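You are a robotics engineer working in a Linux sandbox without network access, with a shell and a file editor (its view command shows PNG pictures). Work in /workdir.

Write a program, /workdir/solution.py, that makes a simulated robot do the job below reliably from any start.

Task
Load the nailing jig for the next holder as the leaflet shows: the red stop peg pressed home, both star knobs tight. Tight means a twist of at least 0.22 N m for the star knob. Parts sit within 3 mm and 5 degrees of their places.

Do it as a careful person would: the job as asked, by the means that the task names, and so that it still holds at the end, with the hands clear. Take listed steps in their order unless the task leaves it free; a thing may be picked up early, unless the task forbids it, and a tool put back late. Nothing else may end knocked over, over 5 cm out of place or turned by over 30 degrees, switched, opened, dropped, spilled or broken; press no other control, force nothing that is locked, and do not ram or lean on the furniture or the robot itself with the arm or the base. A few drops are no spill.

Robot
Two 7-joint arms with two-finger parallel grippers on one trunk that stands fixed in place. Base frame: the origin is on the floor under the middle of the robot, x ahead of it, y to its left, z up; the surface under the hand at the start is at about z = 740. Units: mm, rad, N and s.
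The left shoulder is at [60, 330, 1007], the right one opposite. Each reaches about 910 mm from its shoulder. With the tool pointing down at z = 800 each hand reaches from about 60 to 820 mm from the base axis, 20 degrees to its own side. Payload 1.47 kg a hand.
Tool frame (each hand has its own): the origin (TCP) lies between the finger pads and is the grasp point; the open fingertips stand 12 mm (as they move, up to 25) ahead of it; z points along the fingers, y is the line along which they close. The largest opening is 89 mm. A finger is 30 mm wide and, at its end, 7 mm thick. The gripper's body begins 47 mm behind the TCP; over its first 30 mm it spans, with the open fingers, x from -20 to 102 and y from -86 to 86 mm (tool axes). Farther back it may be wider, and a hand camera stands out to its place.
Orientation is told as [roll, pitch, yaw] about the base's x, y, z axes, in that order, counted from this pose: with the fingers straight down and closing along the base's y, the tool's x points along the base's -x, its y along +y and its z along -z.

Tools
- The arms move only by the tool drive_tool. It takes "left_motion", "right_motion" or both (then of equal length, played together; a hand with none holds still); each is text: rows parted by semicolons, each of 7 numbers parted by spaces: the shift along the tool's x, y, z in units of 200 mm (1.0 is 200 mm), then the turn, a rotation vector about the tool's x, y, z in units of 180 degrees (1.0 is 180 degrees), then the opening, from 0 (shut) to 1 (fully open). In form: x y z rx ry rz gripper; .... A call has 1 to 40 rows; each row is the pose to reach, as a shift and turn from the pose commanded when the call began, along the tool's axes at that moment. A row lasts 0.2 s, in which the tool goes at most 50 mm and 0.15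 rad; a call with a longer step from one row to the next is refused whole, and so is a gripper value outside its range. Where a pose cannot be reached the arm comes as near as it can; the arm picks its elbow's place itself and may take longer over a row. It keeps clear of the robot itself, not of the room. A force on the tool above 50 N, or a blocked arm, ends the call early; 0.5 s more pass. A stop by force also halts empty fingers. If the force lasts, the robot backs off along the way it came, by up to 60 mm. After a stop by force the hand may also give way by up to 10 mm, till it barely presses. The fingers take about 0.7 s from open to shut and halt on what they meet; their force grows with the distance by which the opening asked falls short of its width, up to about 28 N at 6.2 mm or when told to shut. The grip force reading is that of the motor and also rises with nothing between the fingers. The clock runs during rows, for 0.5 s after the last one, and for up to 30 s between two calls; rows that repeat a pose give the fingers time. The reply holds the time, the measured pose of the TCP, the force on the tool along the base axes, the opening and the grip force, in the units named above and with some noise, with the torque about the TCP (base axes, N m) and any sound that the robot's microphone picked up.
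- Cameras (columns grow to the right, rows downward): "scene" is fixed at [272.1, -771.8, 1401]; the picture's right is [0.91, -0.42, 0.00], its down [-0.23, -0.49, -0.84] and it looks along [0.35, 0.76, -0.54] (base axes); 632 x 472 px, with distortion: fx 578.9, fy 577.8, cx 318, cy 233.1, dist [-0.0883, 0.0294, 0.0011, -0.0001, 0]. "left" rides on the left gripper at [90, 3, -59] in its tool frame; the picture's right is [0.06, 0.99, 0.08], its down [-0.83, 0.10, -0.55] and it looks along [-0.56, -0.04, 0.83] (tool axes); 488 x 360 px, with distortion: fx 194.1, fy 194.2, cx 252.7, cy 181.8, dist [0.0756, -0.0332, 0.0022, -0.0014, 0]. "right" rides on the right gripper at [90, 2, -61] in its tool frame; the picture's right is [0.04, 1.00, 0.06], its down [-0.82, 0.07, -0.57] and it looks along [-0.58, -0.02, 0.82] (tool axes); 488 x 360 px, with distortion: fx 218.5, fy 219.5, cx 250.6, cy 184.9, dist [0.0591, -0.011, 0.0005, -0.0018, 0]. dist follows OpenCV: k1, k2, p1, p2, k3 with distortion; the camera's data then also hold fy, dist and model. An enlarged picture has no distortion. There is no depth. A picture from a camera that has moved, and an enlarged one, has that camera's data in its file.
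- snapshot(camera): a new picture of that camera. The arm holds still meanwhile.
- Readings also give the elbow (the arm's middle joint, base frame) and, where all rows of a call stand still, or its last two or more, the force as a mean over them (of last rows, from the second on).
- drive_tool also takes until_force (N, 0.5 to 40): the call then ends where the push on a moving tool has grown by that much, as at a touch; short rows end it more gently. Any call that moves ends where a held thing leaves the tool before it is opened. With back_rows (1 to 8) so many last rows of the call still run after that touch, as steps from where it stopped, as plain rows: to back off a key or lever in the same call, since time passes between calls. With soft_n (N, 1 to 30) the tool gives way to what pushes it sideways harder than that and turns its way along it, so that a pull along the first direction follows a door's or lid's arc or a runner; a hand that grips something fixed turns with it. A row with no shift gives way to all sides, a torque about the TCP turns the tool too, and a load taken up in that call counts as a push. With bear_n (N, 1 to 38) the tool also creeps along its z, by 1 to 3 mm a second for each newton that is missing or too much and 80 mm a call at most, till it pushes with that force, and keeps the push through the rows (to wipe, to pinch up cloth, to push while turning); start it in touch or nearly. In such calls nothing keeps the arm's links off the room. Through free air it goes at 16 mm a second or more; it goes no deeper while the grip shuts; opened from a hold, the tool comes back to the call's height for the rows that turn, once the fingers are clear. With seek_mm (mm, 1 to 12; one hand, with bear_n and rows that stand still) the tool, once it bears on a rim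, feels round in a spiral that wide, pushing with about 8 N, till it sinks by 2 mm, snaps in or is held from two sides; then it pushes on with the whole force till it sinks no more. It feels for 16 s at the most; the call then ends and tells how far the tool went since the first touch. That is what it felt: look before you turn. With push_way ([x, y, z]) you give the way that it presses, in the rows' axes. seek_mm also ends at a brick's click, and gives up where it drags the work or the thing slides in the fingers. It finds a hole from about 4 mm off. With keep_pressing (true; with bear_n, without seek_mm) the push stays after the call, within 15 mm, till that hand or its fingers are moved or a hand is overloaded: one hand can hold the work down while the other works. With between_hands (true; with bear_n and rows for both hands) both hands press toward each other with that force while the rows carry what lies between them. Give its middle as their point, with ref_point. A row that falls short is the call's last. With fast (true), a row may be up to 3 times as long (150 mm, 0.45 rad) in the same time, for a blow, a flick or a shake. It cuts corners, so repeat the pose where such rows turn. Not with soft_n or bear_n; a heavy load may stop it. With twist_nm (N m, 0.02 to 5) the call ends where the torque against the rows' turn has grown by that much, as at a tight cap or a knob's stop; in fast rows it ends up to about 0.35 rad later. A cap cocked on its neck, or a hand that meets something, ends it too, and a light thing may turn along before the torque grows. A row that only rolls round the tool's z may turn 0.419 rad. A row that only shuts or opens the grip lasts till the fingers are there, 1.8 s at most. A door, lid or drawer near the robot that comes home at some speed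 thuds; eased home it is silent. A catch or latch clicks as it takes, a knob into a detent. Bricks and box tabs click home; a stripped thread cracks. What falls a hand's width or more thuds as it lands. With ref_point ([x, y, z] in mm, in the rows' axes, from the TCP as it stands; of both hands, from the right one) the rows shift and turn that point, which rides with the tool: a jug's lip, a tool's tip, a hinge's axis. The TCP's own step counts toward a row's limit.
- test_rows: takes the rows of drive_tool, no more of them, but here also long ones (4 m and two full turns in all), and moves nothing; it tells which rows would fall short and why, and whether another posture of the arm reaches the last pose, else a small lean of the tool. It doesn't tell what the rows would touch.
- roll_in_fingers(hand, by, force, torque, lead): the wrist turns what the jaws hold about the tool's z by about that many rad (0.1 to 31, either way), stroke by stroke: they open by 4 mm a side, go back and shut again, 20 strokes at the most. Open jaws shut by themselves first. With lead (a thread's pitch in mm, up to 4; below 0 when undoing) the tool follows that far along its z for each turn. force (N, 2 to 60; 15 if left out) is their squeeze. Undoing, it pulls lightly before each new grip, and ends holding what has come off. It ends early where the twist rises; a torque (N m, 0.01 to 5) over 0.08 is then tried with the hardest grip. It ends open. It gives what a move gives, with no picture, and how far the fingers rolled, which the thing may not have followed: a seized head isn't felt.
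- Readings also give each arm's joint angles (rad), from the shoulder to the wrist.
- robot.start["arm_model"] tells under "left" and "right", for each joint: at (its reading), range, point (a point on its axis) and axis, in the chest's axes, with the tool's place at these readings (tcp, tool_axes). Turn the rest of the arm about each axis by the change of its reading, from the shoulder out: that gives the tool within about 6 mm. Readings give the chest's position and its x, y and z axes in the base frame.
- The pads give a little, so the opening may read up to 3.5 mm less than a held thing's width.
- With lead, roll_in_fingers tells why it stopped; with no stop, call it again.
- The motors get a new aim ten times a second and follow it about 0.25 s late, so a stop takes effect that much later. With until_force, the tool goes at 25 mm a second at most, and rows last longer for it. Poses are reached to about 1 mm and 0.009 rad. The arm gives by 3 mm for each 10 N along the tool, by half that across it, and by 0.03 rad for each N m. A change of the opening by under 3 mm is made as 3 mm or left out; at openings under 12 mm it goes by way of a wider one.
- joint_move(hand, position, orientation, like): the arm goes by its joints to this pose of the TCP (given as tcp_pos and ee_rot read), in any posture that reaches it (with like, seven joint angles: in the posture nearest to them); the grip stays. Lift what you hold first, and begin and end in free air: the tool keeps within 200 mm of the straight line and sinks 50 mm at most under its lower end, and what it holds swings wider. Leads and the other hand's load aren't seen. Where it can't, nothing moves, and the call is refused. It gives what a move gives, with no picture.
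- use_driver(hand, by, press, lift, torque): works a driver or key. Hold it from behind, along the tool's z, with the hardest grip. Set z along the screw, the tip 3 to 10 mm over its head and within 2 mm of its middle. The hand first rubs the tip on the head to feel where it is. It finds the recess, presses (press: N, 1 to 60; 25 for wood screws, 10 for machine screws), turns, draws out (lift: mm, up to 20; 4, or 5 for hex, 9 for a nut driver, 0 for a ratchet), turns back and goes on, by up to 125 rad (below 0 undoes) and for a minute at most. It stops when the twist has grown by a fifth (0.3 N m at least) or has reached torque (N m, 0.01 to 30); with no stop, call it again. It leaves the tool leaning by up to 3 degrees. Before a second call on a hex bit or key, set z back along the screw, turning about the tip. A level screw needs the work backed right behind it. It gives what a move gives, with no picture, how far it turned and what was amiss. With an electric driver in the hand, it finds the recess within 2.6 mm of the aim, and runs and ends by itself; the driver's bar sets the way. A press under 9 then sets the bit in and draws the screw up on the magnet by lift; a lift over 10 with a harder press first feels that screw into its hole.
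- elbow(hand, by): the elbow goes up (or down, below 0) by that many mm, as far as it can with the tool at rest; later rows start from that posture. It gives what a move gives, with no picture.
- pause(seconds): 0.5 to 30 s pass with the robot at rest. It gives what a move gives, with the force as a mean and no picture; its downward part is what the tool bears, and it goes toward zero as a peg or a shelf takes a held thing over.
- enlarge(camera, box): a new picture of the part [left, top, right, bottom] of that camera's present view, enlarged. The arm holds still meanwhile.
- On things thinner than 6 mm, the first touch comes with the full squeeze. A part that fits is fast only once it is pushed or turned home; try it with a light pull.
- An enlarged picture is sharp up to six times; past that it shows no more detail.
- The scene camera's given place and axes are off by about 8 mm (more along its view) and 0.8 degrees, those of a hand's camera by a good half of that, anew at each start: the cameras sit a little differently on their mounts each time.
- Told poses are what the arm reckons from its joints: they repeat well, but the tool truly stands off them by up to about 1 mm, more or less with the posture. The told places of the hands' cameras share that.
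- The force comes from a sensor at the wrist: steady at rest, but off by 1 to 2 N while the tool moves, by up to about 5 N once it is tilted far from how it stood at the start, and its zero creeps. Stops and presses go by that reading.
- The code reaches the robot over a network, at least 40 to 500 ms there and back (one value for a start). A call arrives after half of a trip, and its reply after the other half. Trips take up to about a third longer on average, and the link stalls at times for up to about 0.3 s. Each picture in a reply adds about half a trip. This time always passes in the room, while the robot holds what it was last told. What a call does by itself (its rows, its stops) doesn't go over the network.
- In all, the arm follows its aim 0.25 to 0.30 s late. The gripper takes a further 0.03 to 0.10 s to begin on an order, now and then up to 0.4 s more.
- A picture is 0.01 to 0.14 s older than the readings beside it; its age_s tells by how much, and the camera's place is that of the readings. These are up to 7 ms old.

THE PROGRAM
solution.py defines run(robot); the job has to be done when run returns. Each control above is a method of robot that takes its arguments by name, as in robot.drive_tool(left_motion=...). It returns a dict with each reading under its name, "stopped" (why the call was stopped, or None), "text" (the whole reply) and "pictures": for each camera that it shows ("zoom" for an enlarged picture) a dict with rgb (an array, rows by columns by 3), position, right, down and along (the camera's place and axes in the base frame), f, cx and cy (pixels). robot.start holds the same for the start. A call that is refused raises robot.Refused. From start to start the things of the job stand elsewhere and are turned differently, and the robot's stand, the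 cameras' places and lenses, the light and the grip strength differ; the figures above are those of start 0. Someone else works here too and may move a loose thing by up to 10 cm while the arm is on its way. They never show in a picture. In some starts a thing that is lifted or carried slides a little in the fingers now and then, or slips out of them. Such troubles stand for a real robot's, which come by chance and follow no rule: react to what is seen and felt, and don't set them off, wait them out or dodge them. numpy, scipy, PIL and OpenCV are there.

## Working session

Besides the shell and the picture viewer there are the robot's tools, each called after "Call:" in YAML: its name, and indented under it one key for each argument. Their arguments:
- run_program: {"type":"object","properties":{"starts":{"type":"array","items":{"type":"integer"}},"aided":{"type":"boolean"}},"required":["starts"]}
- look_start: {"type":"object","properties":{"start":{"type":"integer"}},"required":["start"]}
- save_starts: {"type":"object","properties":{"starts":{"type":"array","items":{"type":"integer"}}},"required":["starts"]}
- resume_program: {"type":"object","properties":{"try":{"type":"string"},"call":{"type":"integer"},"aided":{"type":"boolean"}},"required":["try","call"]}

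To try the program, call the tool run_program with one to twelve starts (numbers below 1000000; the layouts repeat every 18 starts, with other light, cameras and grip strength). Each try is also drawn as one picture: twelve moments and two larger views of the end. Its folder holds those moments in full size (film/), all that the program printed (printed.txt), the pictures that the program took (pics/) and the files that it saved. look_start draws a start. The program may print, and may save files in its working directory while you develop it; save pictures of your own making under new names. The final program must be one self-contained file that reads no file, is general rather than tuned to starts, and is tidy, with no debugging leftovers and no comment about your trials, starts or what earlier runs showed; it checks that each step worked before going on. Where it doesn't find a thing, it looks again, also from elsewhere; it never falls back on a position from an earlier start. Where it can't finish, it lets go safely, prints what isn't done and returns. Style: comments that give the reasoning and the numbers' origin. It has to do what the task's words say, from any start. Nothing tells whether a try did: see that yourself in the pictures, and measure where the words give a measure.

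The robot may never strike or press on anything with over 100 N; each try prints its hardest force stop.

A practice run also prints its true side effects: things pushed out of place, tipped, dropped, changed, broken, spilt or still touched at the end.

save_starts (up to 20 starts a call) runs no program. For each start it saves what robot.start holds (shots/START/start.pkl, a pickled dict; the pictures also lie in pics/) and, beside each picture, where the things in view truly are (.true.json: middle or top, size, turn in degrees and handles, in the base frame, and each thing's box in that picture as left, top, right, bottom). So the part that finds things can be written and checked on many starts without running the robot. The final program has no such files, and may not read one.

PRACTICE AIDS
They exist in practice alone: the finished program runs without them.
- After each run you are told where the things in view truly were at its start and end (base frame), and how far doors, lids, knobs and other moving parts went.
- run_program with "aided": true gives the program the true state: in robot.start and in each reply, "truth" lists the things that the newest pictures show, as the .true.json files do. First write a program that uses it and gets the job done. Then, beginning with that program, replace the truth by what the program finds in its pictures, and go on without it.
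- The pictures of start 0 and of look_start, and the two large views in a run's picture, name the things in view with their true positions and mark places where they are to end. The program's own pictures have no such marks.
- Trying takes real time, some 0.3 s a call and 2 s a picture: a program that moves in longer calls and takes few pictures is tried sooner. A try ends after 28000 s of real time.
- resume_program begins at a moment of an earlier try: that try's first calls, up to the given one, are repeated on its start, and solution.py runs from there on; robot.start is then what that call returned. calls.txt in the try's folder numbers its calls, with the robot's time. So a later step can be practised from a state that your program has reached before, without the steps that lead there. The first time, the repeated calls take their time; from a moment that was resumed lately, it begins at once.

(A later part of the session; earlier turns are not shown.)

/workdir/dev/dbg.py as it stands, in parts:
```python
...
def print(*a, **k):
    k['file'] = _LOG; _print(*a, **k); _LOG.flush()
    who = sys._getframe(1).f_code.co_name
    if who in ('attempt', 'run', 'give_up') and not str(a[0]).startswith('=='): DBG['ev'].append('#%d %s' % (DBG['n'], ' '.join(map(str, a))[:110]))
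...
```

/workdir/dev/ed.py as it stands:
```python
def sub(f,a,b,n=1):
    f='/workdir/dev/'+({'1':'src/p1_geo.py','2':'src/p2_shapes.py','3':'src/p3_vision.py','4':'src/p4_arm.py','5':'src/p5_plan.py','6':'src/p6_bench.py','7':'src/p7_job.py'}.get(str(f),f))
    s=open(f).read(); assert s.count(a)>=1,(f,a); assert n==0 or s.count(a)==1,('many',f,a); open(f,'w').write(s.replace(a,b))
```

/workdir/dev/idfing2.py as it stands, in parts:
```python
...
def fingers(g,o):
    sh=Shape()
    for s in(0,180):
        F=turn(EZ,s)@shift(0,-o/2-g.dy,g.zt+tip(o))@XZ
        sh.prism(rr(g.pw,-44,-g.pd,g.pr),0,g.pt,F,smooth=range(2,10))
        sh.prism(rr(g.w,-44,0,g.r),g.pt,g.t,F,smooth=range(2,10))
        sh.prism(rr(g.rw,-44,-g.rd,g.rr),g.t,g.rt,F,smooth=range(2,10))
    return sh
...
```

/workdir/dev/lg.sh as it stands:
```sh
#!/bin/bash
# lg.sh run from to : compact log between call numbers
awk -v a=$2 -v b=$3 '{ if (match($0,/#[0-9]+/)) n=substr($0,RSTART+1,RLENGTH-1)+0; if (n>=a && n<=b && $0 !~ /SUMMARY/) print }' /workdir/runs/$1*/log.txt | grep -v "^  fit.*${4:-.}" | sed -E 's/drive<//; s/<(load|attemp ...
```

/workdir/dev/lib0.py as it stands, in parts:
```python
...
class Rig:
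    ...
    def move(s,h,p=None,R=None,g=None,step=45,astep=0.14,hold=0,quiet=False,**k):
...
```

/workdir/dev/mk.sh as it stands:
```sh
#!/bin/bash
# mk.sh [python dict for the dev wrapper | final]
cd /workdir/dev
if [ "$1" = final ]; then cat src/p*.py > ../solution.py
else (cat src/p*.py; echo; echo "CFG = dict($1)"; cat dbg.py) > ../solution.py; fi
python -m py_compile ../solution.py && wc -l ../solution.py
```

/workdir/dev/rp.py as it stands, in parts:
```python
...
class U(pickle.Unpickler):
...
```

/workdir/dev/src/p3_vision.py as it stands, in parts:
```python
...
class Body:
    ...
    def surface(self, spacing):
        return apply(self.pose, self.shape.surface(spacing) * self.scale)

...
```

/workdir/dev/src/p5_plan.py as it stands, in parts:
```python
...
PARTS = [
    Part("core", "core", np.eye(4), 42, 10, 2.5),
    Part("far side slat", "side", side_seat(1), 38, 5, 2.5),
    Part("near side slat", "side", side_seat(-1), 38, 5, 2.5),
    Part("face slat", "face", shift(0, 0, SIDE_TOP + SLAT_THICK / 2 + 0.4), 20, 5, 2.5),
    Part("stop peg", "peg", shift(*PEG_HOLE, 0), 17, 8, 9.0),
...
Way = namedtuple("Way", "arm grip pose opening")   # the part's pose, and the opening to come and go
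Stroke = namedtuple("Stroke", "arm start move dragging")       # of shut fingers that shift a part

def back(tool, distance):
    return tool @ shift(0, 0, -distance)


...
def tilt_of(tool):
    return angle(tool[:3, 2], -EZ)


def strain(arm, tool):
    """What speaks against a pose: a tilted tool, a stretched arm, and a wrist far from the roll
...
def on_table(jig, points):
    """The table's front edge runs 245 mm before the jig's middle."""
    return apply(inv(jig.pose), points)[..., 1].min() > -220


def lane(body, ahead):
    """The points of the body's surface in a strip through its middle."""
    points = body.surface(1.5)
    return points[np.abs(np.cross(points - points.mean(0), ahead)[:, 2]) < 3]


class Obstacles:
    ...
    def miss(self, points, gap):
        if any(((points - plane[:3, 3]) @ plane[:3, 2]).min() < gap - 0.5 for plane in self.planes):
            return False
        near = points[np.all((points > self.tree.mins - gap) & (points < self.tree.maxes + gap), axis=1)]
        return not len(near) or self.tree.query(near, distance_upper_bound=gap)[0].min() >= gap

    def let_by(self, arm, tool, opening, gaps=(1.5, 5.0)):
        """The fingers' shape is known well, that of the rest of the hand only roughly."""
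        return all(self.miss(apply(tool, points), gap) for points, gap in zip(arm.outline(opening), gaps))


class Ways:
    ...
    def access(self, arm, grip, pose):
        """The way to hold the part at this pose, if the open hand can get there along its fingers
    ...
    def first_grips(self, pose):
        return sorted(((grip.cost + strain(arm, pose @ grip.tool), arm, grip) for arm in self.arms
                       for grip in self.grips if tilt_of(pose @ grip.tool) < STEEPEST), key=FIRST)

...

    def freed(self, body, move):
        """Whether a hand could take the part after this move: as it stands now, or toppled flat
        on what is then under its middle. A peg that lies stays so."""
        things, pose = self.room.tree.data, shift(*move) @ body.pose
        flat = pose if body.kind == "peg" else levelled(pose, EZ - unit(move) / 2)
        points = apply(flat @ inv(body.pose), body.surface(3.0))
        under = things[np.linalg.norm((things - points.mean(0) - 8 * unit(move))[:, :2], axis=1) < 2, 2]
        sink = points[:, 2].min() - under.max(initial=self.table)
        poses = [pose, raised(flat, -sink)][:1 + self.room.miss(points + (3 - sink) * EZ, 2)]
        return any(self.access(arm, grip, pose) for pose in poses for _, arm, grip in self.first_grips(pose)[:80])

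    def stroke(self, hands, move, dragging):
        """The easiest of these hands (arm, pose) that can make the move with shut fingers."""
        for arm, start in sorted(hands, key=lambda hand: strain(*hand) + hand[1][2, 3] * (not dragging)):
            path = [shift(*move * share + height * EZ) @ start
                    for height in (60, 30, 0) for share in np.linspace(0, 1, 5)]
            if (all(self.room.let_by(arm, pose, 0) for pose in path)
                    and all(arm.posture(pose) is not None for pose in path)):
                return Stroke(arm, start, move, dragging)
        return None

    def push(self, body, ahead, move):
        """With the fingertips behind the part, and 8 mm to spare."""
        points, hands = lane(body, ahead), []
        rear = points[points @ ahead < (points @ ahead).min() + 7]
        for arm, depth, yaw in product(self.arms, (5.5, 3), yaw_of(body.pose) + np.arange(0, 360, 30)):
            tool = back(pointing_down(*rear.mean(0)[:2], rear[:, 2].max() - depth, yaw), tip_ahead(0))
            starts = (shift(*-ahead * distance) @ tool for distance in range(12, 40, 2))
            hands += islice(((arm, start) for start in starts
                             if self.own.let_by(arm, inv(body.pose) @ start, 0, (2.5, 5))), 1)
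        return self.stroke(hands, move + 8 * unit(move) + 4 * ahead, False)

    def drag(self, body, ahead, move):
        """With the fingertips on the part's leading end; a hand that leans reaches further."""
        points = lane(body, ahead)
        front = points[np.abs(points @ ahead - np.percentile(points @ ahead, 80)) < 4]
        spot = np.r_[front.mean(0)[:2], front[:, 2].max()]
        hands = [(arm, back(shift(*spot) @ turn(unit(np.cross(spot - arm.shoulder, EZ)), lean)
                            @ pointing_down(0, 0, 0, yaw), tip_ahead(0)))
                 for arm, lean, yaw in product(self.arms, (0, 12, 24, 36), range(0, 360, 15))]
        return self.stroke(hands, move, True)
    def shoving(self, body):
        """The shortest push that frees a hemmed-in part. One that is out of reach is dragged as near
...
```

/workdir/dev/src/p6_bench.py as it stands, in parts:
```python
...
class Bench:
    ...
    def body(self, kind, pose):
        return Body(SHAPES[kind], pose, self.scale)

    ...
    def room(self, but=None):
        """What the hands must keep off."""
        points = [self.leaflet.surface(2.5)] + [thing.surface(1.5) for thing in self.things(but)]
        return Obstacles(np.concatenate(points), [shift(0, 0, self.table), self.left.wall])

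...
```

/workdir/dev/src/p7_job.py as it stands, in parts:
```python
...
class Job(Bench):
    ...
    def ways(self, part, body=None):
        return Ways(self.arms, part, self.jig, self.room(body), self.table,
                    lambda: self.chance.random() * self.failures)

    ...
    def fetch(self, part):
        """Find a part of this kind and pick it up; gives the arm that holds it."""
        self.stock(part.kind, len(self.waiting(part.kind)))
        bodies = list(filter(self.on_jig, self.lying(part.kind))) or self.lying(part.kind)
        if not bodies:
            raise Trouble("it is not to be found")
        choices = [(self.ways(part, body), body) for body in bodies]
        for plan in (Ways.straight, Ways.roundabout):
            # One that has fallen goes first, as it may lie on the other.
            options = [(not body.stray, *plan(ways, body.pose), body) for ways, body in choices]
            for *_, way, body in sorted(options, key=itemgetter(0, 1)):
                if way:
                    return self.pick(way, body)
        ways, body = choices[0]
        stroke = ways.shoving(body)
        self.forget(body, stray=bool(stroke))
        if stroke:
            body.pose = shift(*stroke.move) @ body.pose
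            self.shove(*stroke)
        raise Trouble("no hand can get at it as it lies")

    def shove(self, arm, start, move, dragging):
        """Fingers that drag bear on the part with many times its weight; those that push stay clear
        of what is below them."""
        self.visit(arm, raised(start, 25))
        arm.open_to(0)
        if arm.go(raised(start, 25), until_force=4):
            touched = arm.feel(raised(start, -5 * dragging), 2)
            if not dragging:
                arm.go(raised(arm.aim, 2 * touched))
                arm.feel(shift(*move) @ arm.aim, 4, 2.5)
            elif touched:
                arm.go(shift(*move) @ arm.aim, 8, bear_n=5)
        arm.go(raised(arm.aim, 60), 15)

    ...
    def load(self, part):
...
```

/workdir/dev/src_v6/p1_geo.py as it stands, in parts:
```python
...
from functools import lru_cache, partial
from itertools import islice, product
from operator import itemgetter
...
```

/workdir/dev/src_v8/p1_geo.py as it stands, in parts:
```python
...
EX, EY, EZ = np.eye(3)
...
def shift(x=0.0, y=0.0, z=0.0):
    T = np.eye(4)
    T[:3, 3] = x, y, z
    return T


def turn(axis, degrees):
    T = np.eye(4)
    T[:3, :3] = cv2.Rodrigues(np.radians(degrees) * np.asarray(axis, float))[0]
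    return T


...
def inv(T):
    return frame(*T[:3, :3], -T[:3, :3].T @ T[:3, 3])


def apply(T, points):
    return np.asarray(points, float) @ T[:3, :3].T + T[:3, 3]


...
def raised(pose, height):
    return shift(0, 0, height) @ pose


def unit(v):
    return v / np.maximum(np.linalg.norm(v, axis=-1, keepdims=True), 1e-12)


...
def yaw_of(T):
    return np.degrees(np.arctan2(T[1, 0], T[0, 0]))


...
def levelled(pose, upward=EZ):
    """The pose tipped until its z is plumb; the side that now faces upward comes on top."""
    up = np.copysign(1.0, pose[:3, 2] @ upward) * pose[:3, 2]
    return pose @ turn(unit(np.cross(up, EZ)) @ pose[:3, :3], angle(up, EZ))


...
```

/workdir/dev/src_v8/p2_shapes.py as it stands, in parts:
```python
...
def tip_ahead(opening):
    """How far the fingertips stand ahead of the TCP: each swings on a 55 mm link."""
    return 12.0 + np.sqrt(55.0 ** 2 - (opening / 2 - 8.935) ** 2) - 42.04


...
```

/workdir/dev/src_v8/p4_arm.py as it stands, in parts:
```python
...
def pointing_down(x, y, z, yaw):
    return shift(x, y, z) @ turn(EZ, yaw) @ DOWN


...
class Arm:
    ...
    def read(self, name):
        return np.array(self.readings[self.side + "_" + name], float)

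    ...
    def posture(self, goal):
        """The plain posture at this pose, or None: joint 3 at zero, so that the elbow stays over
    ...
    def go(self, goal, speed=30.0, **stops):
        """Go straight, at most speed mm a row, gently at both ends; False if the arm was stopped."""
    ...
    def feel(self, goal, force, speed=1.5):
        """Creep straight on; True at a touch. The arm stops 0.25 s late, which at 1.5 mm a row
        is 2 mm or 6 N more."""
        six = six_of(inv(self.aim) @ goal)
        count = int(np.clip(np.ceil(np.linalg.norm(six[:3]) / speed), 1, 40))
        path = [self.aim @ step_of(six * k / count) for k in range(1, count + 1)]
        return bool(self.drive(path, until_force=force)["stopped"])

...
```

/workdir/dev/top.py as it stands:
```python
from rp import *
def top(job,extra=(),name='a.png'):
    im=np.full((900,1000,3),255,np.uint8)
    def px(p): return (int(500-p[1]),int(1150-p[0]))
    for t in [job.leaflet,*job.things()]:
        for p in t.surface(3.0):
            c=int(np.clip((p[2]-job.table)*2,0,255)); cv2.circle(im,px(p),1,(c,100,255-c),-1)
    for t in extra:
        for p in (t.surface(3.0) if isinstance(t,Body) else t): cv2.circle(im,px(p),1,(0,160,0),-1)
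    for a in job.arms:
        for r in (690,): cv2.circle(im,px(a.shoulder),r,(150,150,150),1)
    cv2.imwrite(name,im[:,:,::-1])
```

```bash
cd /workdir/dev && cp -r src src_v9 && cat ed.py && cat src/p1_geo.py | sed -n 1,110p; cat x_drop.py; cat x_drop2.py
```

```text
def sub(f,a,b,n=1):
    f='/workdir/dev/'+({'1':'src/p1_geo.py','2':'src/p2_shapes.py','3':'src/p3_vision.py','4':'src/p4_arm.py','5':'src/p5_plan.py','6':'src/p6_bench.py','7':'src/p7_job.py'}.get(str(f),f))
    s=open(f).read(); assert s.count(a)>=1,(f,a); assert n==0 or s.count(a)==1,('many',f,a); open(f,'w').write(s.replace(a,b))
from collections import namedtuple
from functools import lru_cache, partial
from itertools import chain, islice, product
from operator import itemgetter

import cv2
import numpy as np
from scipy.spatial import cKDTree
from scipy.spatial.transform import Rotation

# --------------------------------------------------------------------------
# Poses: 4 x 4 matrices, mm and degrees
# --------------------------------------------------------------------------
EX, EY, EZ = np.eye(3)
FIRST = itemgetter(0)                      # options are tuples that begin with their cost or score


def shift(x=0.0, y=0.0, z=0.0):
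    T = np.eye(4)
    T[:3, 3] = x, y, z
    return T


def turn(axis, degrees):
    T = np.eye(4)
    T[:3, :3] = cv2.Rodrigues(np.radians(degrees) * np.asarray(axis, float))[0]
    return T


def frame(x, y, z, origin):
    T = np.eye(4)
    T[:3] = np.array([x, y, z, origin]).T
    return T


def inv(T):
    return frame(*T[:3, :3], -T[:3, :3].T @ T[:3, 3])


def apply(T, points):
    return np.asarray(points, float) @ T[:3, :3].T + T[:3, 3]


def scaled(pose, scale):
    return frame(*pose[:3, :3].T, pose[:3, 3] * scale)


def raised(pose, height):
    return shift(0, 0, height) @ pose


def unit(v):
    return v / np.maximum(np.linalg.norm(v, axis=-1, keepdims=True), 1e-12)


def step_of(six):
    """The pose of a shift (mm) and a rotation vector (rad)."""
    return shift(*six[:3]) @ turn(six[3:6], np.degrees(1.0))


def six_of(T):
    return np.r_[T[:3, 3], Rotation.from_matrix(T[:3, :3]).as_rotvec()]


def spread(mm, degrees):
    """How uncertain a pose is, along and about its own axes."""
    return np.r_[np.ones(3) * mm, np.radians(np.ones(3) * degrees)]


def differ(a, b, mm, degrees):
    return bool(np.any(np.abs(six_of(inv(a) @ b)) > spread(mm, degrees)))


def yaw_of(T):
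    return np.degrees(np.arctan2(T[1, 0], T[0, 0]))


def wrap(degrees):
    return (degrees + 180.0) % 360.0 - 180.0


def angle(a, b):
    return np.degrees(np.arccos(np.clip(unit(a) @ unit(b), -1.0, 1.0)))


def levelled(pose, upward=EZ):
    """The pose tipped until its z is plumb; the side that now faces upward comes on top."""
    up = np.copysign(1.0, pose[:3, 2] @ upward) * pose[:3, 2]
    return pose @ turn(unit(np.cross(up, EZ)) @ pose[:3, :3], angle(up, EZ))


# --------------------------------------------------------------------------
# Shapes: the edges that a camera may see, and the faces that may hide them
# --------------------------------------------------------------------------
class Shape:
    def __init__(self):
        self.edges = []       # start, end and the normals of the two faces that meet there
        self.smooth = []      # the edges of a rounded surface show only as its outline
        self.faces = []       # triangles
        self.rivals = []      # moves after which it looks nearly the same, and misleads a fit
        self.cache = {}

    def loft(self, rings, place=np.eye(4), smooth=(), round_rings=(), caps=True):
        """A solid through rings of equally many points, each anticlockwise seen from the next.

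        smooth is True or lists the corners that are rounded off; round_rings does so for rings.
        """
        rings = apply(place, rings)
        count = rings.shape[1]
        after = np.roll(rings, -1, axis=1)
_pick = Job.pick; _done = set()
def _dpick(self, way, body):
    arm = _pick(self, way, body)
    key = DBG['step']
    if key not in _done and key in CFG.get('drop', range(20)):
        _done.add(key)
        if CFG.get('H'): arm.go(raised(arm.aim, CFG['H']))
        load, arm.load = arm.load, None
        arm.open_to(arm.opening + 4); arm.load = load
        DBG['ev'].append('DROP %s' % body.kind)
        arm.open_to(0)
    return arm
Job.pick = _dpick
_measure = Job.measure; _done = set()
def _dmeasure(self, arm):
    key = DBG['step']
    rng = np.random.default_rng(int(abs(DBG['robot'].start['left_tcp_pos'][0]) * 10))
    steps = CFG.get('drop') or rng.choice([1, 2, 3, 4, 5, 7, 8, 10], CFG.get('N', 3), replace=False)
    if key not in _done and key in steps:
        _done.add(key)
        if CFG.get('side'):
            rng = np.random.default_rng([key, int(abs(DBG['robot'].start['left_tcp_pos'][0]) * 10)])
            arm.go(shift(rng.uniform(-40, 0), rng.uniform(0, 50) * arm.sign, 0) @ arm.aim)
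        load, arm.load = arm.load, None
        arm.open_to(arm.opening + 4); arm.load = load
        DBG['ev'].append('DROP %s' % load.kind)
        arm.open_to(0)
    return _measure(self, arm)
Job.measure = _dmeasure
```

```bash
cd /workdir/dev && cat > e.py <<'E'
from ed import sub
s=open('src/p5_plan.py').read()
i=s.index('    def freed(self, body, move):')
s=s[:i]+'''    def freed(self, body, move):
        """Whether a hand could take the part after this move: as it stands now, or toppled flat
        on what is then under its middle. A peg that lies stays so."""
        things, pose = self.room.tree.data, shift(*move) @ body.pose
        flat = pose if body.kind == "peg" else levelled(pose, EZ - unit(move) / 2)
        points = apply(flat @ inv(body.pose), body.surface(3.0))
        under = things[np.linalg.norm((things - points.mean(0) - 8 * unit(move))[:, :2], axis=1) < 2, 2]
        sink = points[:, 2].min() - under.max(initial=self.table)
        poses = [pose, raised(flat, -sink)][:1 + self.room.miss(points + (3 - sink) * EZ, 2)]
        return any(self.access(arm, grip, pose) for pose in poses for _, arm, grip in self.first_grips(pose)[:150])

    def has_room(self, body, move):
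        """Whether the part could lie there; it may brush along things."""
        points = body.surface(3.0) + move
        return ((move[0] > 0 or on_table(self.jig, points.mean(0)))
                and self.room.miss(0.85 * points + 0.15 * points.mean(0) + 3 * EZ, 0.7))

    def tracks(self, body):
        """The ways along which the part has room to slide, in steps of 15 mm, the shortest first."""
        axes = 15 * turn(EZ, yaw_of(body.pose))[:3, :2]
        steps = sorted(product((-1, 0, 1), repeat=2), key=np.linalg.norm)
        tracks, tried = [[(0, 0)]], {(0, 0)}
        for track in tracks:
            for cell in map(tuple, np.add(track[-1], steps)):
                if cell not in tried and self.has_room(body, axes @ cell):
                    tracks.append(track + [cell])
                    yield tracks[-1] @ axes.T
                tried.add(cell)

    def stroke(self, hands, track, dragging):
        """The easiest of these hands (arm, pose) that can follow the track with shut fingers."""
        for arm, start in sorted(hands, key=lambda hand: strain(*hand) + hand[1][2, 3] * (not dragging)):
            path = [shift(*move + height * EZ) @ start for height in (60, 30, 0) for move in track]
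            if (all(self.room.let_by(arm, pose, 0) for pose in path)
                    and all(arm.posture(pose) is not None for pose in path)):
                return Stroke(arm, start, track, dragging)
        return None

    def push(self, body, ahead, move):
        """With the fingertips behind the part, and 8 mm to spare."""
        points, hands = lane(body, ahead), []
        rear = points[points @ ahead < (points @ ahead).min() + 7]
        for arm, depth, yaw in product(self.arms, (5.5, 3), yaw_of(body.pose) + np.arange(0, 360, 30)):
            tool = back(pointing_down(*rear.mean(0)[:2], rear[:, 2].max() - depth, yaw), tip_ahead(0))
            starts = (shift(*-ahead * distance) @ tool for distance in range(12, 40, 2))
            hands += islice(((arm, start) for start in starts
                             if self.own.let_by(arm, inv(body.pose) @ start, 0, (2.5, 5))), 1)
        return self.stroke(hands, np.linspace(0, move + 8 * unit(move) + 4 * ahead, 5), False)

    def drag(self, body, track):
        """With the fingertips on top of the part; a hand that leans reaches further."""
        along, hands = turn(EZ, yaw_of(body.pose))[:3, 0], []
        points = lane(body, along)
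        for station in np.percentile(points @ along, (50, 20, 80)):
            patch = points[np.abs(points @ along - station) < 4]
            spot = np.r_[patch.mean(0)[:2], patch[:, 2].max()]
            hands += [(arm, back(shift(*spot) @ turn(unit(np.cross(spot - arm.shoulder, EZ)), lean)
                                 @ pointing_down(0, 0, 0, yaw), tip_ahead(0)))
                      for arm, lean, yaw in product(self.arms, (0, 12, 24, 36), range(0, 360, 15))]
        return self.stroke(hands, track, True)

    def strokes(self, body):
        """Straight pushes that would free a part that is hemmed in or out of reach, then drags,
        which may go round corners; None for each that no hand can make."""
        # In the notch at a slat's end the fingers can also push at a slant.
        for distance, (bearing, slant) in product((15, 30, 45, 62),
                                                  [(90, 0), (270, 0), *product((0, 180), (0, -35, 35))]):
            ahead, way = (turn(EZ, yaw_of(body.pose) + bearing + more)[:3, 0] for more in (0, slant))
            if (all(self.has_room(body, step * way) for step in np.linspace(distance, 5, 5))
                    and self.freed(body, distance * way)):
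                yield self.push(body, ahead, distance * way)
        for track in islice(self.tracks(body), 200):
            if self.freed(body, track[-1]):
                yield self.drag(body, track)
'''
open('src/p5_plan.py','w').write(s)
sub(5,'"arm start move dragging")       #','"arm start track dragging")      #')
sub(1,'import chain, islice','import islice')
sub(7,'''        stroke = ways.shoving(body)
''','''        stroke = next(filter(None, ways.strokes(body)), None)
''')
sub(7,'shift(*stroke.move)','shift(*stroke.track[-1])')
sub(7,'def shove(self, arm, start, move, dragging):','def shove(self, arm, start, track, dragging):')
sub(7,'''                arm.feel(shift(*move) @ arm.aim, 4, 2.5)
            elif touched:
                arm.go(shift(*move) @ arm.aim, 8, bear_n=5)
''','''                arm.feel(shift(*track[-1]) @ arm.aim, 4, 2.5)
            elif touched:
                for step in np.diff(track, axis=0):
                    if not arm.go(shift(*step) @ arm.aim, 8, bear_n=5, push_way=(-arm.aim[2, :3]).tolist()):
                        break
''')
E
python e.py; grep -n "chain" src/*.py | grep -v "\.chain\|def chain"; cat > t.py <<'E'
from top import *
job=U(open('/workdir/runs/039_start81/ck3_189.pkl','rb')).load()[2]
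b=job.missed['side']
job.loose.append(b)
w=job.ways(PARTS[2],b)
t=time.time()
for s in w.strokes(b):
    print(s and (s.arm.side,s.start,tilt_of(s.start),s.track,s.dragging),time.time()-t)
    if s: break
E
python t.py; grep -n "" /workdir/runs/039_start81/calls.txt | sed -n 165,176p
```

```text
('left', array([[ -0.48,   0.85,   0.2 , 729.97],
       [  0.86,   0.5 ,  -0.06, 111.35],
       [ -0.15,   0.14,  -0.98, 777.01],
       [  0.  ,   0.  ,   0.  ,   1.  ]]), np.float64(12.000000000000018), array([[  0.  ,   0.  ,   0.  ],
       [  6.01,  13.74,   0.  ],
       [ 12.02,  27.49,   0.  ],
       [ 18.03,  41.23,   0.  ],
       [ 24.05,  54.97,   0.  ],
       [ 30.06,  68.71,   0.  ],
       [ 36.07,  82.46,   0.  ],
       [ 42.08,  96.2 ,   0.  ],
       [ 48.09, 109.94,   0.  ],
       [ 54.1 , 123.68,   0.  ],
       [ 60.11, 137.43,   0.  ],
       [ 52.38, 157.18,   0.  ],
       [ 38.64, 163.19,   0.  ]]), True) 11.272155284881592
165:165 263.1 s enlarge
166:166 263.2 s enlarge
167:167 263.4 s enlarge
168:168 265.9 s enlarge
169:169 266.1 s enlarge
170:170 266.2 s enlarge
171:171 266.4 s enlarge
172:172 274.1 s pause
173:173 276.9 s drive_tool
174:174 283.2 s joint_move
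175:175 289.5 s joint_move
176:176 290.4 s drive_tool
```

```bash
cd /workdir/dev && ./mk.sh "resume='/workdir/runs/039_start81/ck3_173.pkl', until=5"
```

```text
2222 ../solution.py
```

Call:
resume_program:
  try: "039_start81"
  call: 173

```text
start 81: the program ran to its end; ended at 646 s after 226 calls; force stops 0; side effects: none; picture: runs/040_start81/film.png
truly, at the start (base frame, mm): side slat middle [653.0, 180.0, 776.0], turned -112.0 degrees; side slat middle [696.0, 161.0, 776.0], turned 68.0 degrees; tapered core middle [508.0, -288.0, 774.0], turned -95.0 degrees; face slat middle [611.0, 198.0, 795.0], turned 68.0 degrees; nail guide middle [657.0, -292.0, 758.0], turned -90.0 degrees; stop peg middle [511.0, 14.0, 803.0], turned 178.0 degrees; star knob middle [453.0, -52.0, 753.0], turned -105.0 degrees; star knob middle [422.0, -152.0, 753.0], turned -77.0 degrees; peg block middle [511.0, 14.0, 755.0], turned -107.0 degrees; slat stand middle [653.0, 179.0, 756.0], turned -112.0 degrees
truly, at the end (base frame, mm): side slat middle [686.0, -64.0, 804.0], turned -100.0 degrees; side slat middle [609.0, -56.0, 804.0], turned -91.0 degrees; tapered core middle [647.0, -60.0, 792.0], turned -96.0 degrees; face slat middle [648.0, -61.0, 842.0], turned -96.0 degrees; nail guide middle [657.0, -292.0, 758.0], turned -90.0 degrees; stop peg middle [511.0, 14.0, 803.0], turned 178.0 degrees; star knob middle [453.0, -52.0, 753.0], turned -105.0 degrees; star knob middle [422.0, -152.0, 753.0], turned -77.0 degrees; peg block middle [511.0, 14.0, 755.0], turned -107.0 degrees; leaflet middle [918.0, -34.0, 886.0], turned -91.0 degrees; slat stand middle [653.0, 180.0, 756.0], turned -112.0 degrees
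steps 5 calls 399 cpu 90 | #215 Could not seat the near side slat: no hand can get at it as it lies. | #264 Could not seat the near side slat: the hand met something. | #280 Could not seat the near side slat: the left arm was stopped: stopped (left hand): the arm was blocked (forearm | #283 Could not seat the near side slat: the left arm was stopped: stopped (left hand): the arm was blocked (forearm
```

```bash
cd /workdir/dev && W=260 ./lg.sh 040_start81 187 300 | grep -v "go<scour" | head -120
```

```text
 see #196 scour side 0.60 at [753. 150.2 747.8] yaw 66.1 moved [752.96 150.23 747.84] [-0.54 0.63 66.13] 
 see #198 is_there side 0.77 at [752.7 150.6 748.7] yaw 66.1 moved [-0.26 -0.37 0.87] [-1.56 0.53 179.98] 
 WAY straight None cpu 0.1
 WAY roundabout None cpu 0.3
 #199 t329 l swing<travel<visit<shove [730.3 111.6 904.7] yaw -60.6 tilt 11.8 F [-0.3 0.4 -0.4] op 0.0 
 #200 t330 l open_to<shove<fetch [730.5 111.8 905.1] yaw -60.7 tilt 11.9 F [-0.1 0.2 -0.3] op 0.0 
 #201 t335 l go<shove<fetch [730.3 111.8 802.1] yaw -60.6 tilt 11.9 F [-0.2 0.1 -0.2] op 0.0 uf4 
 #202 t339 l feel<shove<fetch [730.4 111.7 778.3] yaw -60.6 tilt 11.9 F [-0.2 0.2 -0.1] op 0.0 uf2 r19 TOUCH
 #203 t341 l go<shove<fetch [736.7 123.5 778.3] yaw -60.7 tilt 12.0 F [-1.4 -1.6 4.4] op 0.0 {'bear_n': 5, 'push_way': [0.15536803346720587, -0.1358919373775648, 0.9784652040478015]} 
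 #204 t342 l go<shove<fetch [743.3 138.2 778.1] yaw -60.7 tilt 12.1 F [-1.1 -0.7 5.6] op 0.0 {'bear_n': 5, 'push_way': [0.15610888216985475, -0.1358755909834869, 0.978349549334269]} 
 #205 t343 l go<shove<fetch [749. 150.8 778.2] yaw -60.7 tilt 12.3 F [-2.1 -1.4 5.7] op 0.0 {'bear_n': 5, 'push_way': [0.15641781747887942, -0.13684701046619904, 0.9781647929166173]} 
 #206 t344 l go<shove<fetch [754.8 164.8 778.2] yaw -60.7 tilt 12.3 F [-0.9 -1.6 4.6] op 0.0 {'bear_n': 5, 'push_way': [0.1571432477889181, -0.13780880420837782, 0.9779134589302922]} 
 #207 t346 l go<shove<fetch [761.4 179.3 778.1] yaw -60.6 tilt 12.3 F [-1.8 -1.2 5.8] op 0.0 {'bear_n': 5, 'push_way': [0.15768717536313093, -0.138530004213049, 0.977723985927895]} 
 #208 t347 l go<shove<fetch [767.1 192.4 778.2] yaw -60.7 tilt 12.3 F [-2.1 -1.6 5.6] op 0.0 {'bear_n': 5, 'push_way': [0.15834168437927532, -0.13906543912750738, 0.9775421804854296]} 
 #209 t348 l go<shove<fetch [773.4 206. 778.2] yaw -60.7 tilt 12.3 F [-1.8 -1.6 5.6] op 0.0 {'bear_n': 5, 'push_way': [0.15883273623893926, -0.1394666448949481, 0.9774053493104069]} 
 #210 t349 l go<shove<fetch [779.6 219.5 778.2] yaw -60.7 tilt 12.4 F [-0.2 -2.1 5.] op 0.0 {'bear_n': 5, 'push_way': [0.15920096642036202, -0.13976752884337199, 0.9773024558302513]} 
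 #211 t351 l go<shove<fetch [785.7 233.7 778.3] yaw -60.7 tilt 12.3 F [-1.6 -1.9 5.9] op 0.0 {'bear_n': 5, 'push_way': [0.1597239516061636, -0.1404759936973672, 0.9771155277028657]} 
 #212 t352 l go<shove<fetch [791.9 249.1 778.] yaw -60.7 tilt 12.5 F [-0.6 -0.1 5.2] op 0.0 {'bear_n': 5, 'push_way': [0.15986931144719796, -0.14052450965445812, 0.977084779046206]} 
 #213 t354 l go<shove<fetch [785.3 267.2 778.2] yaw -60.8 tilt 12.5 F [2. -1.9 4.6] op 0.0 {'bear_n': 5, 'push_way': [0.15997876399277647, -0.14153781237344917, 0.9769205918291836]} 
 #214 t355 l go<shove<fetch [771.9 274. 778.1] yaw -60.7 tilt 12.5 F [1.3 -1.5 4.9] op 0.0 {'bear_n': 5, 'push_way': [0.16030788714188535, -0.14253583220410862, 0.9767215149969756]} 
 #215 t357 l go<shove<fetch [770. 275.2 834.] yaw -60.6 tilt 12.2 F [-0.1 0.2 -0.4] op 0.0 
Could not seat the near side slat: no hand can get at it as it lies.
 #216 t359 l recover<run [769.9 275.2 833.5] yaw -60.6 tilt 12.1 F [-0.2 0.3 -0.3] op 0.0 {'seconds': 1.5} 
 #217 t362 l go<recover [759.4 278.2 882.5] yaw -60.6 tilt 12.1 F [-0.1 0.1 -0.2] op 0.0 uf10 
== step 3 seat the near side slat call #217 cpu 20
 #218 t363 l go<travel<visit [759.7 278.4 905.2] yaw -60.6 tilt 12.2 F [0. 0.2 -0.3] op 0.0 
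 #219 t364 l go<travel<visit [758. 262.4 904.8] yaw -60.6 tilt 12.1 F [0.1 0.3 -0.2] op 0.0 
 #220 t370 l swing<travel<visit<scour [709.3 190.2 954.1] yaw 20.1 tilt 0.2 F [0.7 0. 0.2] op 0.0 
 #221 t372 l go<travel<visit [710.1 207.2 954.2] yaw 20.1 tilt 0.2 F [0.7 -0.3 0.4] op 0.0 uf8 
 see #231 scour side 0.64 at [784.4 318.5 745.6] yaw 90.7 moved [784.43 318.48 745.59] [-0.41 -0.96 90.66] 
 see #233 is_there side 0.76 at [784.6 319. 744.8] yaw 90.8 moved [-0.54 0.21 -0.75] [-0.85 2.24 -179.85] 
 #234 t383 l swing<travel<visit<scour [711.9 201.9 953.8] yaw 19.6 tilt 0.3 F [0.4 -0.4 0.3] op 0.0 
 see #244 scour side 0.61 at [784.6 318.5 745.2] yaw 90.7 moved [784.56 318.49 745.16] [-0.42 -1.16 90.73] 
 see #246 is_there side 0.78 at [784.4 318.8 744.8] yaw 90.8 moved [-0.3 -0.15 -0.38] [-0.69 2.06 -179.94] 
 #247 t395 l swing<travel<visit<scour [711.6 202. 954.] yaw 19.6 tilt 0.1 F [0.7 -0.2 0.5] op 0.0 
 see #257 scour side 0.60 at [784.8 318.6 745.] yaw 90.8 moved [784.8 318.64 745.01] [126.14 127.88 1.85] 
 see #259 is_there side 0.81 at [783.8 318.5 746.] yaw 90.7 moved [0.12 1. -1.01] [0.46 0.96 -179.91] 
 WAY straight None cpu 0.1
 WAY roundabout ('left', 'cost 3.3', 'w 57.6 op 81.6', 'tips', array([10. , 0. , 0.8]), 'tilt 1 yaw 91') cpu 3.5
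 #260 t411 l swing<travel<pick<fetch [771.5 326.9 905.7] yaw 90.5 tilt 0.8 F [0.4 -0.1 0.] op 0.0 the left forearm leant on something, up to 21 N
 #261 t412 l open_to<pick<fetch [769.9 320.4 900.6] yaw 90.3 tilt 0.6 F [0.7 -0.2 -0.2] op 81.9 the left forearm leant on something, up to 50 N | hardest press of base, trunk or arm so far: 40 N | stops so far: 1 | r1 the arm was blocked (forearm on something 
 see #263 sight side 0.82 at [783.9 318.2 747.1] yaw 90.5 moved [-0.34 0.06 -1.09] [0. 0.07 0.22] 
 #264 t414 l go<take<pick [770.9 319.4 894.3] yaw 90.3 tilt 0.6 F [0.8 0. 0.3] op 81.9 uf5 the left forearm leant on something, up to 21 N | hardest press of base, trunk or arm so far: 40 N | stops so far: 2 | r2 the arm was blocked (forearm on something outsi
Could not seat the near side slat: the hand met something.
 #265 t416 l recover<run [771.2 319.5 894.8] yaw 90.3 tilt 0.7 F [0.8 -0.2 0.4] op 81.9 {'seconds': 1.5} the left forearm leant on something, up to 5 N | hardest press of base, trunk or arm so far: 40 N | stops so far: 2
 #266 t417 l go<recover [770. 318.4 911.6] yaw 90.2 tilt 0.9 F [0.6 -0.1 0.3] op 81.9 uf10 left hand out of reach, approached as far as the arm can: row 3 (row 3: the arm is stretched; short by 10.0 mm and 0.0 rad) | the left forearm leant on something, up to 
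== step 3 seat the near side slat call #266 cpu 36
 #267 t419 l swing<travel<visit<scour [710.2 207.1 954.9] yaw 19.8 tilt 0.2 F [0.8 -0.2 0.6] op 81.9 the left forearm leant on something, up to 20 N | hardest press of base, trunk or arm so far: 40 N | stops so far: 2
 see #277 scour side 0.64 at [784.5 318.6 745.2] yaw 90.7 moved [784.49 318.56 745.19] [126.24 127.73 1.46] 
 see #279 is_there side 0.79 at [783.9 318.6 746.3] yaw 90.7 moved [-0.07 0.6 -1.08] [-0.62 -1.06 179.96] 
 WAY straight None cpu 0.1
 WAY roundabout ('left', 'cost 5.3', 'w 57.6 op 81.6', 'tips', array([10. , 0. , 0.8]), 'tilt 1 yaw 91') cpu 3.9
 #280 t436 l swing<travel<pick<fetch [769.4 319. 898.9] yaw 86.6 tilt 0.6 F [0.6 -0.2 0.2] op 81.9 the left forearm leant on something, up to 29 N | hardest press of base, trunk or arm so far: 40 N | stops so far: 3 | stopped (left hand): the arm was blocked (
Could not seat the near side slat: the left arm was stopped: stopped (left hand): the arm was blocked (forearm on something outside); the commanded pose is now the measured one.
 #281 t438 l recover<run [769.4 319.2 898.7] yaw 86.6 tilt 0.7 F [0.6 -0.2 0.2] op 81.9 {'seconds': 1.5} the left forearm leant on something, up to 11 N | hardest press of base, trunk or arm so far: 40 N | stops so far: 3
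 #282 t440 l go<recover [766.7 319.1 922.4] yaw 86.5 tilt 0.7 F [0.6 -0.1 0.3] op 81.9 uf10 left hand out of reach, approached as far as the arm can: row 4 (row 4: the arm is stretched; short by 13.0 mm and 0.0 rad) | the left forearm leant on something, up to
== step 3 seat the near side slat call #282 cpu 44
 WAY straight None cpu 0.1
 WAY roundabout ('left', 'cost 8.0', 'w 57.6 op 81.6', 'tips', array([10. , 0. , 0.8]), 'tilt 1 yaw 91') cpu 3.9
 #283 t445 l swing<travel<pick<fetch [768.4 319.6 909.8] yaw 88.1 tilt 0.5 F [0.2 -0.2 0.7] op 81.9 the left forearm leant on something, up to 27 N | hardest press of base, trunk or arm so far: 40 N | stops so far: 4 | stopped (left hand): the arm was blocked 
Could not seat the near side slat: the left arm was stopped: stopped (left hand): the arm was blocked (forearm on something outside); the commanded pose is now the measured one.
 #284 t447 l recover<run [768.1 319.7 909.1] yaw 88.1 tilt 0.4 F [0.5 -0.1 0.3] op 81.9 {'seconds': 1.5} the left forearm leant on something, up to 8 N | hardest press of base, trunk or arm so far: 40 N | stops so far: 4
 #285 t448 l go<recover [767. 319. 913.6] yaw 88.0 tilt 0.4 F [0.6 -0.2 0.2] op 81.9 uf10 left hand out of reach, approached as far as the arm can: row 2 (row 2: the arm is stretched; short by 7.0 mm and 0.0 rad) | the left forearm leant on something, up to 11
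== step 3 seat the near side slat call #285 cpu 48
 WAY straight None cpu 0.1
 WAY roundabout ('left', 'cost 3.1', 'w 58.8 op 82.8', 'tips', array([0. , 0. , 0.8]), 'tilt 1 yaw 91') cpu 3.8
 #286 t453 l swing<travel<pick<fetch [771. 318.7 894.6] yaw 90.7 tilt 0.9 F [0.4 -0.1 0.6] op 81.9 the left forearm leant on something, up to 13 N | hardest press of base, trunk or arm so far: 40 N | stops so far: 4
 #287 t454 l open_to<pick<fetch [771.2 318.5 894.1] yaw 90.7 tilt 0.9 F [0.6 0. 0.2] op 81.9 hardest press of base, trunk or arm so far: 40 N | stops so far: 4
 see #289 sight side 0.79 at [784. 318. 747.3] yaw 90.5 moved [-0.58 0.07 -1.05] [0.34 -0.19 0.26] 
 #290 t459 l go<take<pick [783. 316.2 804.1] yaw 90.6 tilt 0.5 F [0.6 -0.3 0.5] op 81.9 uf5 the left forearm leant on something, up to 25 N | hardest press of base, trunk or arm so far: 40 N | stops so far: 4
 see #292 sight side 0.73 at [783.5 317.9 747.4] yaw 90.5 moved [-0.1 -0.43 -0.05] [-0.89 0.29 -0.01] 
 #293 t461 l go<take<pick [783.4 315.6 800.1] yaw 90.5 tilt 0.4 F [0.6 -0.3 0.6] op 81.9 uf5 the left forearm leant on something, up to 21 N | hardest press of base, trunk or arm so far: 40 N | stops so far: 5 | r1 the arm was blocked (forearm on something out
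 #294 t464 l feel<take<pick [783.5 318.2 767.5] yaw 90.7 tilt 1.6 F [0.4 -0.2 0.4] op 81.9 uf5 the left forearm leant on something, up to 21 N | hardest press of base, trunk or arm so far: 40 N | stops so far: 5
 #295 t466 l open_to<take<pick [783.3 318.3 767.4] yaw 90.8 tilt 1.6 F [0.8 -0.2 0.8] op 59.5 the left forearm leant on something, up to 6 N | hardest press of base, trunk or arm so far: 40 N | stops so far: 5
 #296 t469 l go<pick<fetch [783.2 318.5 807.2] yaw 90.8 tilt 1.6 F [0.5 0. -0.2] op 59.5 uf35 the left forearm leant on something, up to 11 N | hardest press of base, trunk or arm so far: 40 N | stops so far: 5
 WAY placing None cpu 0.0
 WAY passing ('right', 'cost 3.2', 'w 7.7 op 23.7', 'tips', array([-46.9, 19.5, 0.]), 'tilt 46 yaw 175') cpu 3.5
 #297 t474 l go<travel<visit [770.9 318.6 904.4] yaw 90.8 tilt 1.6 F [0.5 0. -0.1] op 59.5 the left forearm leant on something, up to 4 N | hardest press of base, trunk or arm so far: 40 N | stops so far: 5
 #298 t475 l go<travel<visit [765.4 303.5 926.1] yaw 90.7 tilt 1.6 F [0.4 -0.3 0.2] op 59.5 hardest press of base, trunk or arm so far: 40 N | stops so far: 5
 #299 RAISED joint_move [538.373057141126, -1.145455908611689, 941.6732438909914] [765.4 303.5 926.1] it found no way there; nothing moved
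 #300 RAISED joint_move [680.4902055175609, 93.2927834204595, 944.0385185670513] [765.4 303.5 926.1] it found no way there; nothing moved
```

View /workdir/runs/040_start81/film.png

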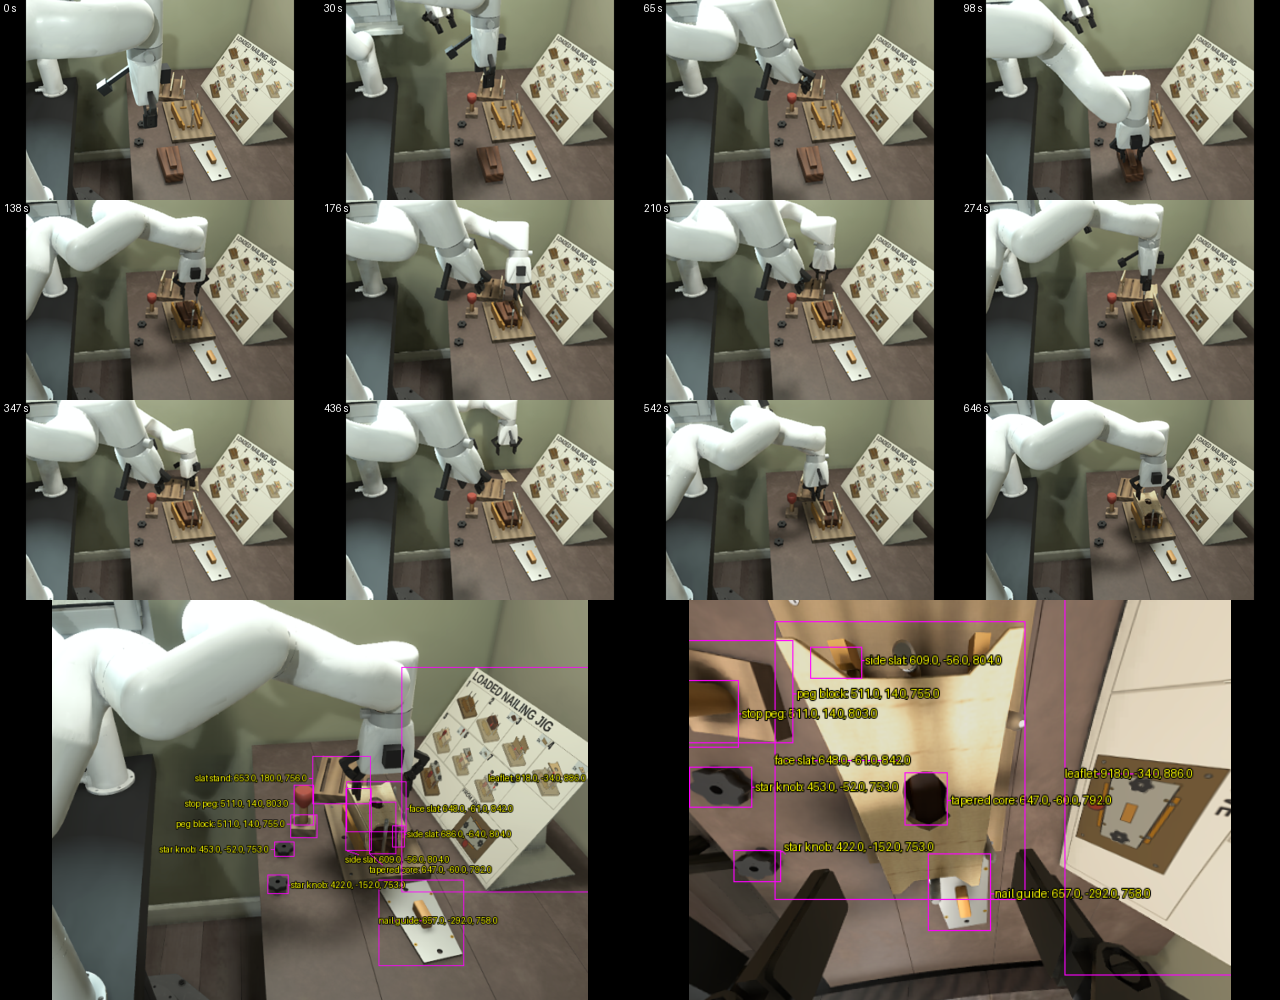

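```bash
cd /workdir/dev && grep -l "leant" ../runs/*/log.txt; ls ../runs/040_start81/pics | head -20; ls ../runs/039_start81/pics | head; ls ../shots | head -50; grep -n "#26[0-6] \|#28[0-7] " ../runs/040_start81/log.txt | cut -c1-600
```

```text
../runs/021_start13/log.txt
../runs/025_start1/log.txt
../runs/040_start81/log.txt
206_zoom.json
206_zoom.png
208_zoom.json
208_zoom.png
210_zoom.json
210_zoom.png
212_zoom.json
212_zoom.png
214_zoom.json
214_zoom.png
217_zoom.json
217_zoom.png
219_zoom.json
219_zoom.png
221_zoom.json
221_zoom.png
224_zoom.json
224_zoom.png
226_zoom.json
226_zoom.png
000_left.json
000_left.png
000_right.json
000_right.png
000_scene.json
000_scene.png
001_left.json
001_left.png
002_right.json
002_right.png
0
1
10
11
12
13
14
15
16
17
2
3
4
5
6
7
8
9
69:   #260 t411 l swing<travel<pick<fetch [771.5 326.9 905.7] yaw 90.5 tilt 0.8 F [ 0.4 -0.1  0. ] M [0.01 0.08 0.  ] op 0.0 gf 22.7  the left forearm leant on something, up to 21 N
70:   #261 t412 l drive<open_to<pick<fetch [769.9 320.4 900.6] yaw 90.3 tilt 0.6 F [ 0.7 -0.2 -0.2] M [0.01 0.11 0.  ] op 81.9 gf 0.1  the left forearm leant on something, up to 50 N | hardest press of base, trunk or arm so far: 40 N | stops so far: 1 | stopped in row 1 (left hand): the arm was blocked (forearm on something outside); the commanded pose is now the measured one
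71:  see #263 sight side 0.82 at [783.9 318.2 747.1] yaw 90.5 moved [-0.34  0.06 -1.09] [0.   0.07 0.22] ov/263_sight_side_8.jpg
72:   #264 t414 l drive<go<take<pick [770.9 319.4 894.3] yaw 90.3 tilt 0.6 F [0.8 0.  0.3] M [0.   0.13 0.  ] op 81.9 gf 0.1 {'until_force': 5} the left forearm leant on something, up to 21 N | hardest press of base, trunk or arm so far: 40 N | stops so far: 2 | stopped in row 2 (left hand): the arm was blocked (forearm on something outside); the commanded pose is now the measured one
74:   #265 t416 l recover<attempt<_dattempt<run [771.2 319.5 894.8] yaw 90.3 tilt 0.7 F [ 0.8 -0.2  0.4] M [0.03 0.13 0.  ] op 81.9 gf 0.1 {'seconds': 1.5} the left forearm leant on something, up to 5 N | hardest press of base, trunk or arm so far: 40 N | stops so far: 2
75:   #266 t417 l drive<go<recover<attempt [770.  318.4 911.6] yaw 90.2 tilt 0.9 F [ 0.6 -0.1  0.3] M [0.02 0.1  0.01] op 81.9 gf 0.2 {'until_force': 10} left hand out of reach, approached as far as the arm can: row 3 (row 3: the arm is stretched; short by 10.0 mm and 0.0 rad) | the left forearm leant on something, up to 15 N | hardest press of base, trunk or arm so far: 40 N | stops so far: 2
76:== step 3 seat the near side slat call #266 cpu 36
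87:   #280 t436 l swing<travel<pick<fetch [769.4 319.  898.9] yaw 86.6 tilt 0.6 F [ 0.6 -0.2  0.2] M [0.03 0.1  0.  ] op 81.9 gf 0.1  the left forearm leant on something, up to 29 N | hardest press of base, trunk or arm so far: 40 N | stops so far: 3 | stopped (left hand): the arm was blocked (forearm on something outside); the commanded pose is now the measured one
89:   #281 t438 l recover<attempt<_dattempt<run [769.4 319.2 898.7] yaw 86.6 tilt 0.7 F [ 0.6 -0.2  0.2] M [0.02 0.1  0.01] op 81.9 gf 0.0 {'seconds': 1.5} the left forearm leant on something, up to 11 N | hardest press of base, trunk or arm so far: 40 N | stops so far: 3
90:   #282 t440 l drive<go<recover<attempt [766.7 319.1 922.4] yaw 86.5 tilt 0.7 F [ 0.6 -0.1  0.3] M [0.01 0.11 0.01] op 81.9 gf 0.2 {'until_force': 10} left hand out of reach, approached as far as the arm can: row 4 (row 4: the arm is stretched; short by 13.0 mm and 0.0 rad) | the left forearm leant on something, up to 22 N | hardest press of base, trunk or arm so far: 40 N | stops so far: 3
91:== step 3 seat the near side slat call #282 cpu 44
94:   #283 t445 l swing<travel<pick<fetch [768.4 319.6 909.8] yaw 88.1 tilt 0.5 F [ 0.2 -0.2  0.7] M [0.03 0.05 0.  ] op 81.9 gf 0.1  the left forearm leant on something, up to 27 N | hardest press of base, trunk or arm so far: 40 N | stops so far: 4 | stopped (left hand): the arm was blocked (forearm on something outside); the commanded pose is now the measured one
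96:   #284 t447 l recover<attempt<_dattempt<run [768.1 319.7 909.1] yaw 88.1 tilt 0.4 F [ 0.5 -0.1  0.3] M [-0.01  0.07  0.  ] op 81.9 gf 0.0 {'seconds': 1.5} the left forearm leant on something, up to 8 N | hardest press of base, trunk or arm so far: 40 N | stops so far: 4
97:   #285 t448 l drive<go<recover<attempt [767.  319.  913.6] yaw 88.0 tilt 0.4 F [ 0.6 -0.2  0.2] M [0.02 0.1  0.  ] op 81.9 gf 0.1 {'until_force': 10} left hand out of reach, approached as far as the arm can: row 2 (row 2: the arm is stretched; short by 7.0 mm and 0.0 rad) | the left forearm leant on something, up to 11 N | hardest press of base, trunk or arm so far: 40 N | stops so far: 4
98:== step 3 seat the near side slat call #285 cpu 48
101:   #286 t453 l swing<travel<pick<fetch [771.  318.7 894.6] yaw 90.7 tilt 0.9 F [ 0.4 -0.1  0.6] M [0.01 0.08 0.01] op 81.9 gf 0.0  the left forearm leant on something, up to 13 N | hardest press of base, trunk or arm so far: 40 N | stops so far: 4
102:   #287 t454 l drive<open_to<pick<fetch [771.2 318.5 894.1] yaw 90.7 tilt 0.9 F [0.6 0.  0.2] M [-0.01  0.1   0.  ] op 81.9 gf 0.2  hardest press of base, trunk or arm so far: 40 N | stops so far: 4
217:== SUMMARY steps 5 #215 Could not seat the near side slat: no hand can get at it as it lies. | #264 Could not seat the near side slat: the hand met something. | #280 Could not seat the near side slat: the left arm was stopped: stopped (left hand): the arm was blocked (forearm | #283 Could not seat the near side slat: the left arm was stopped: stopped (left hand): the arm was blocked (forearm || near s 0.63/0.6/0.2; face s 0.64/0.6/0.3
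```

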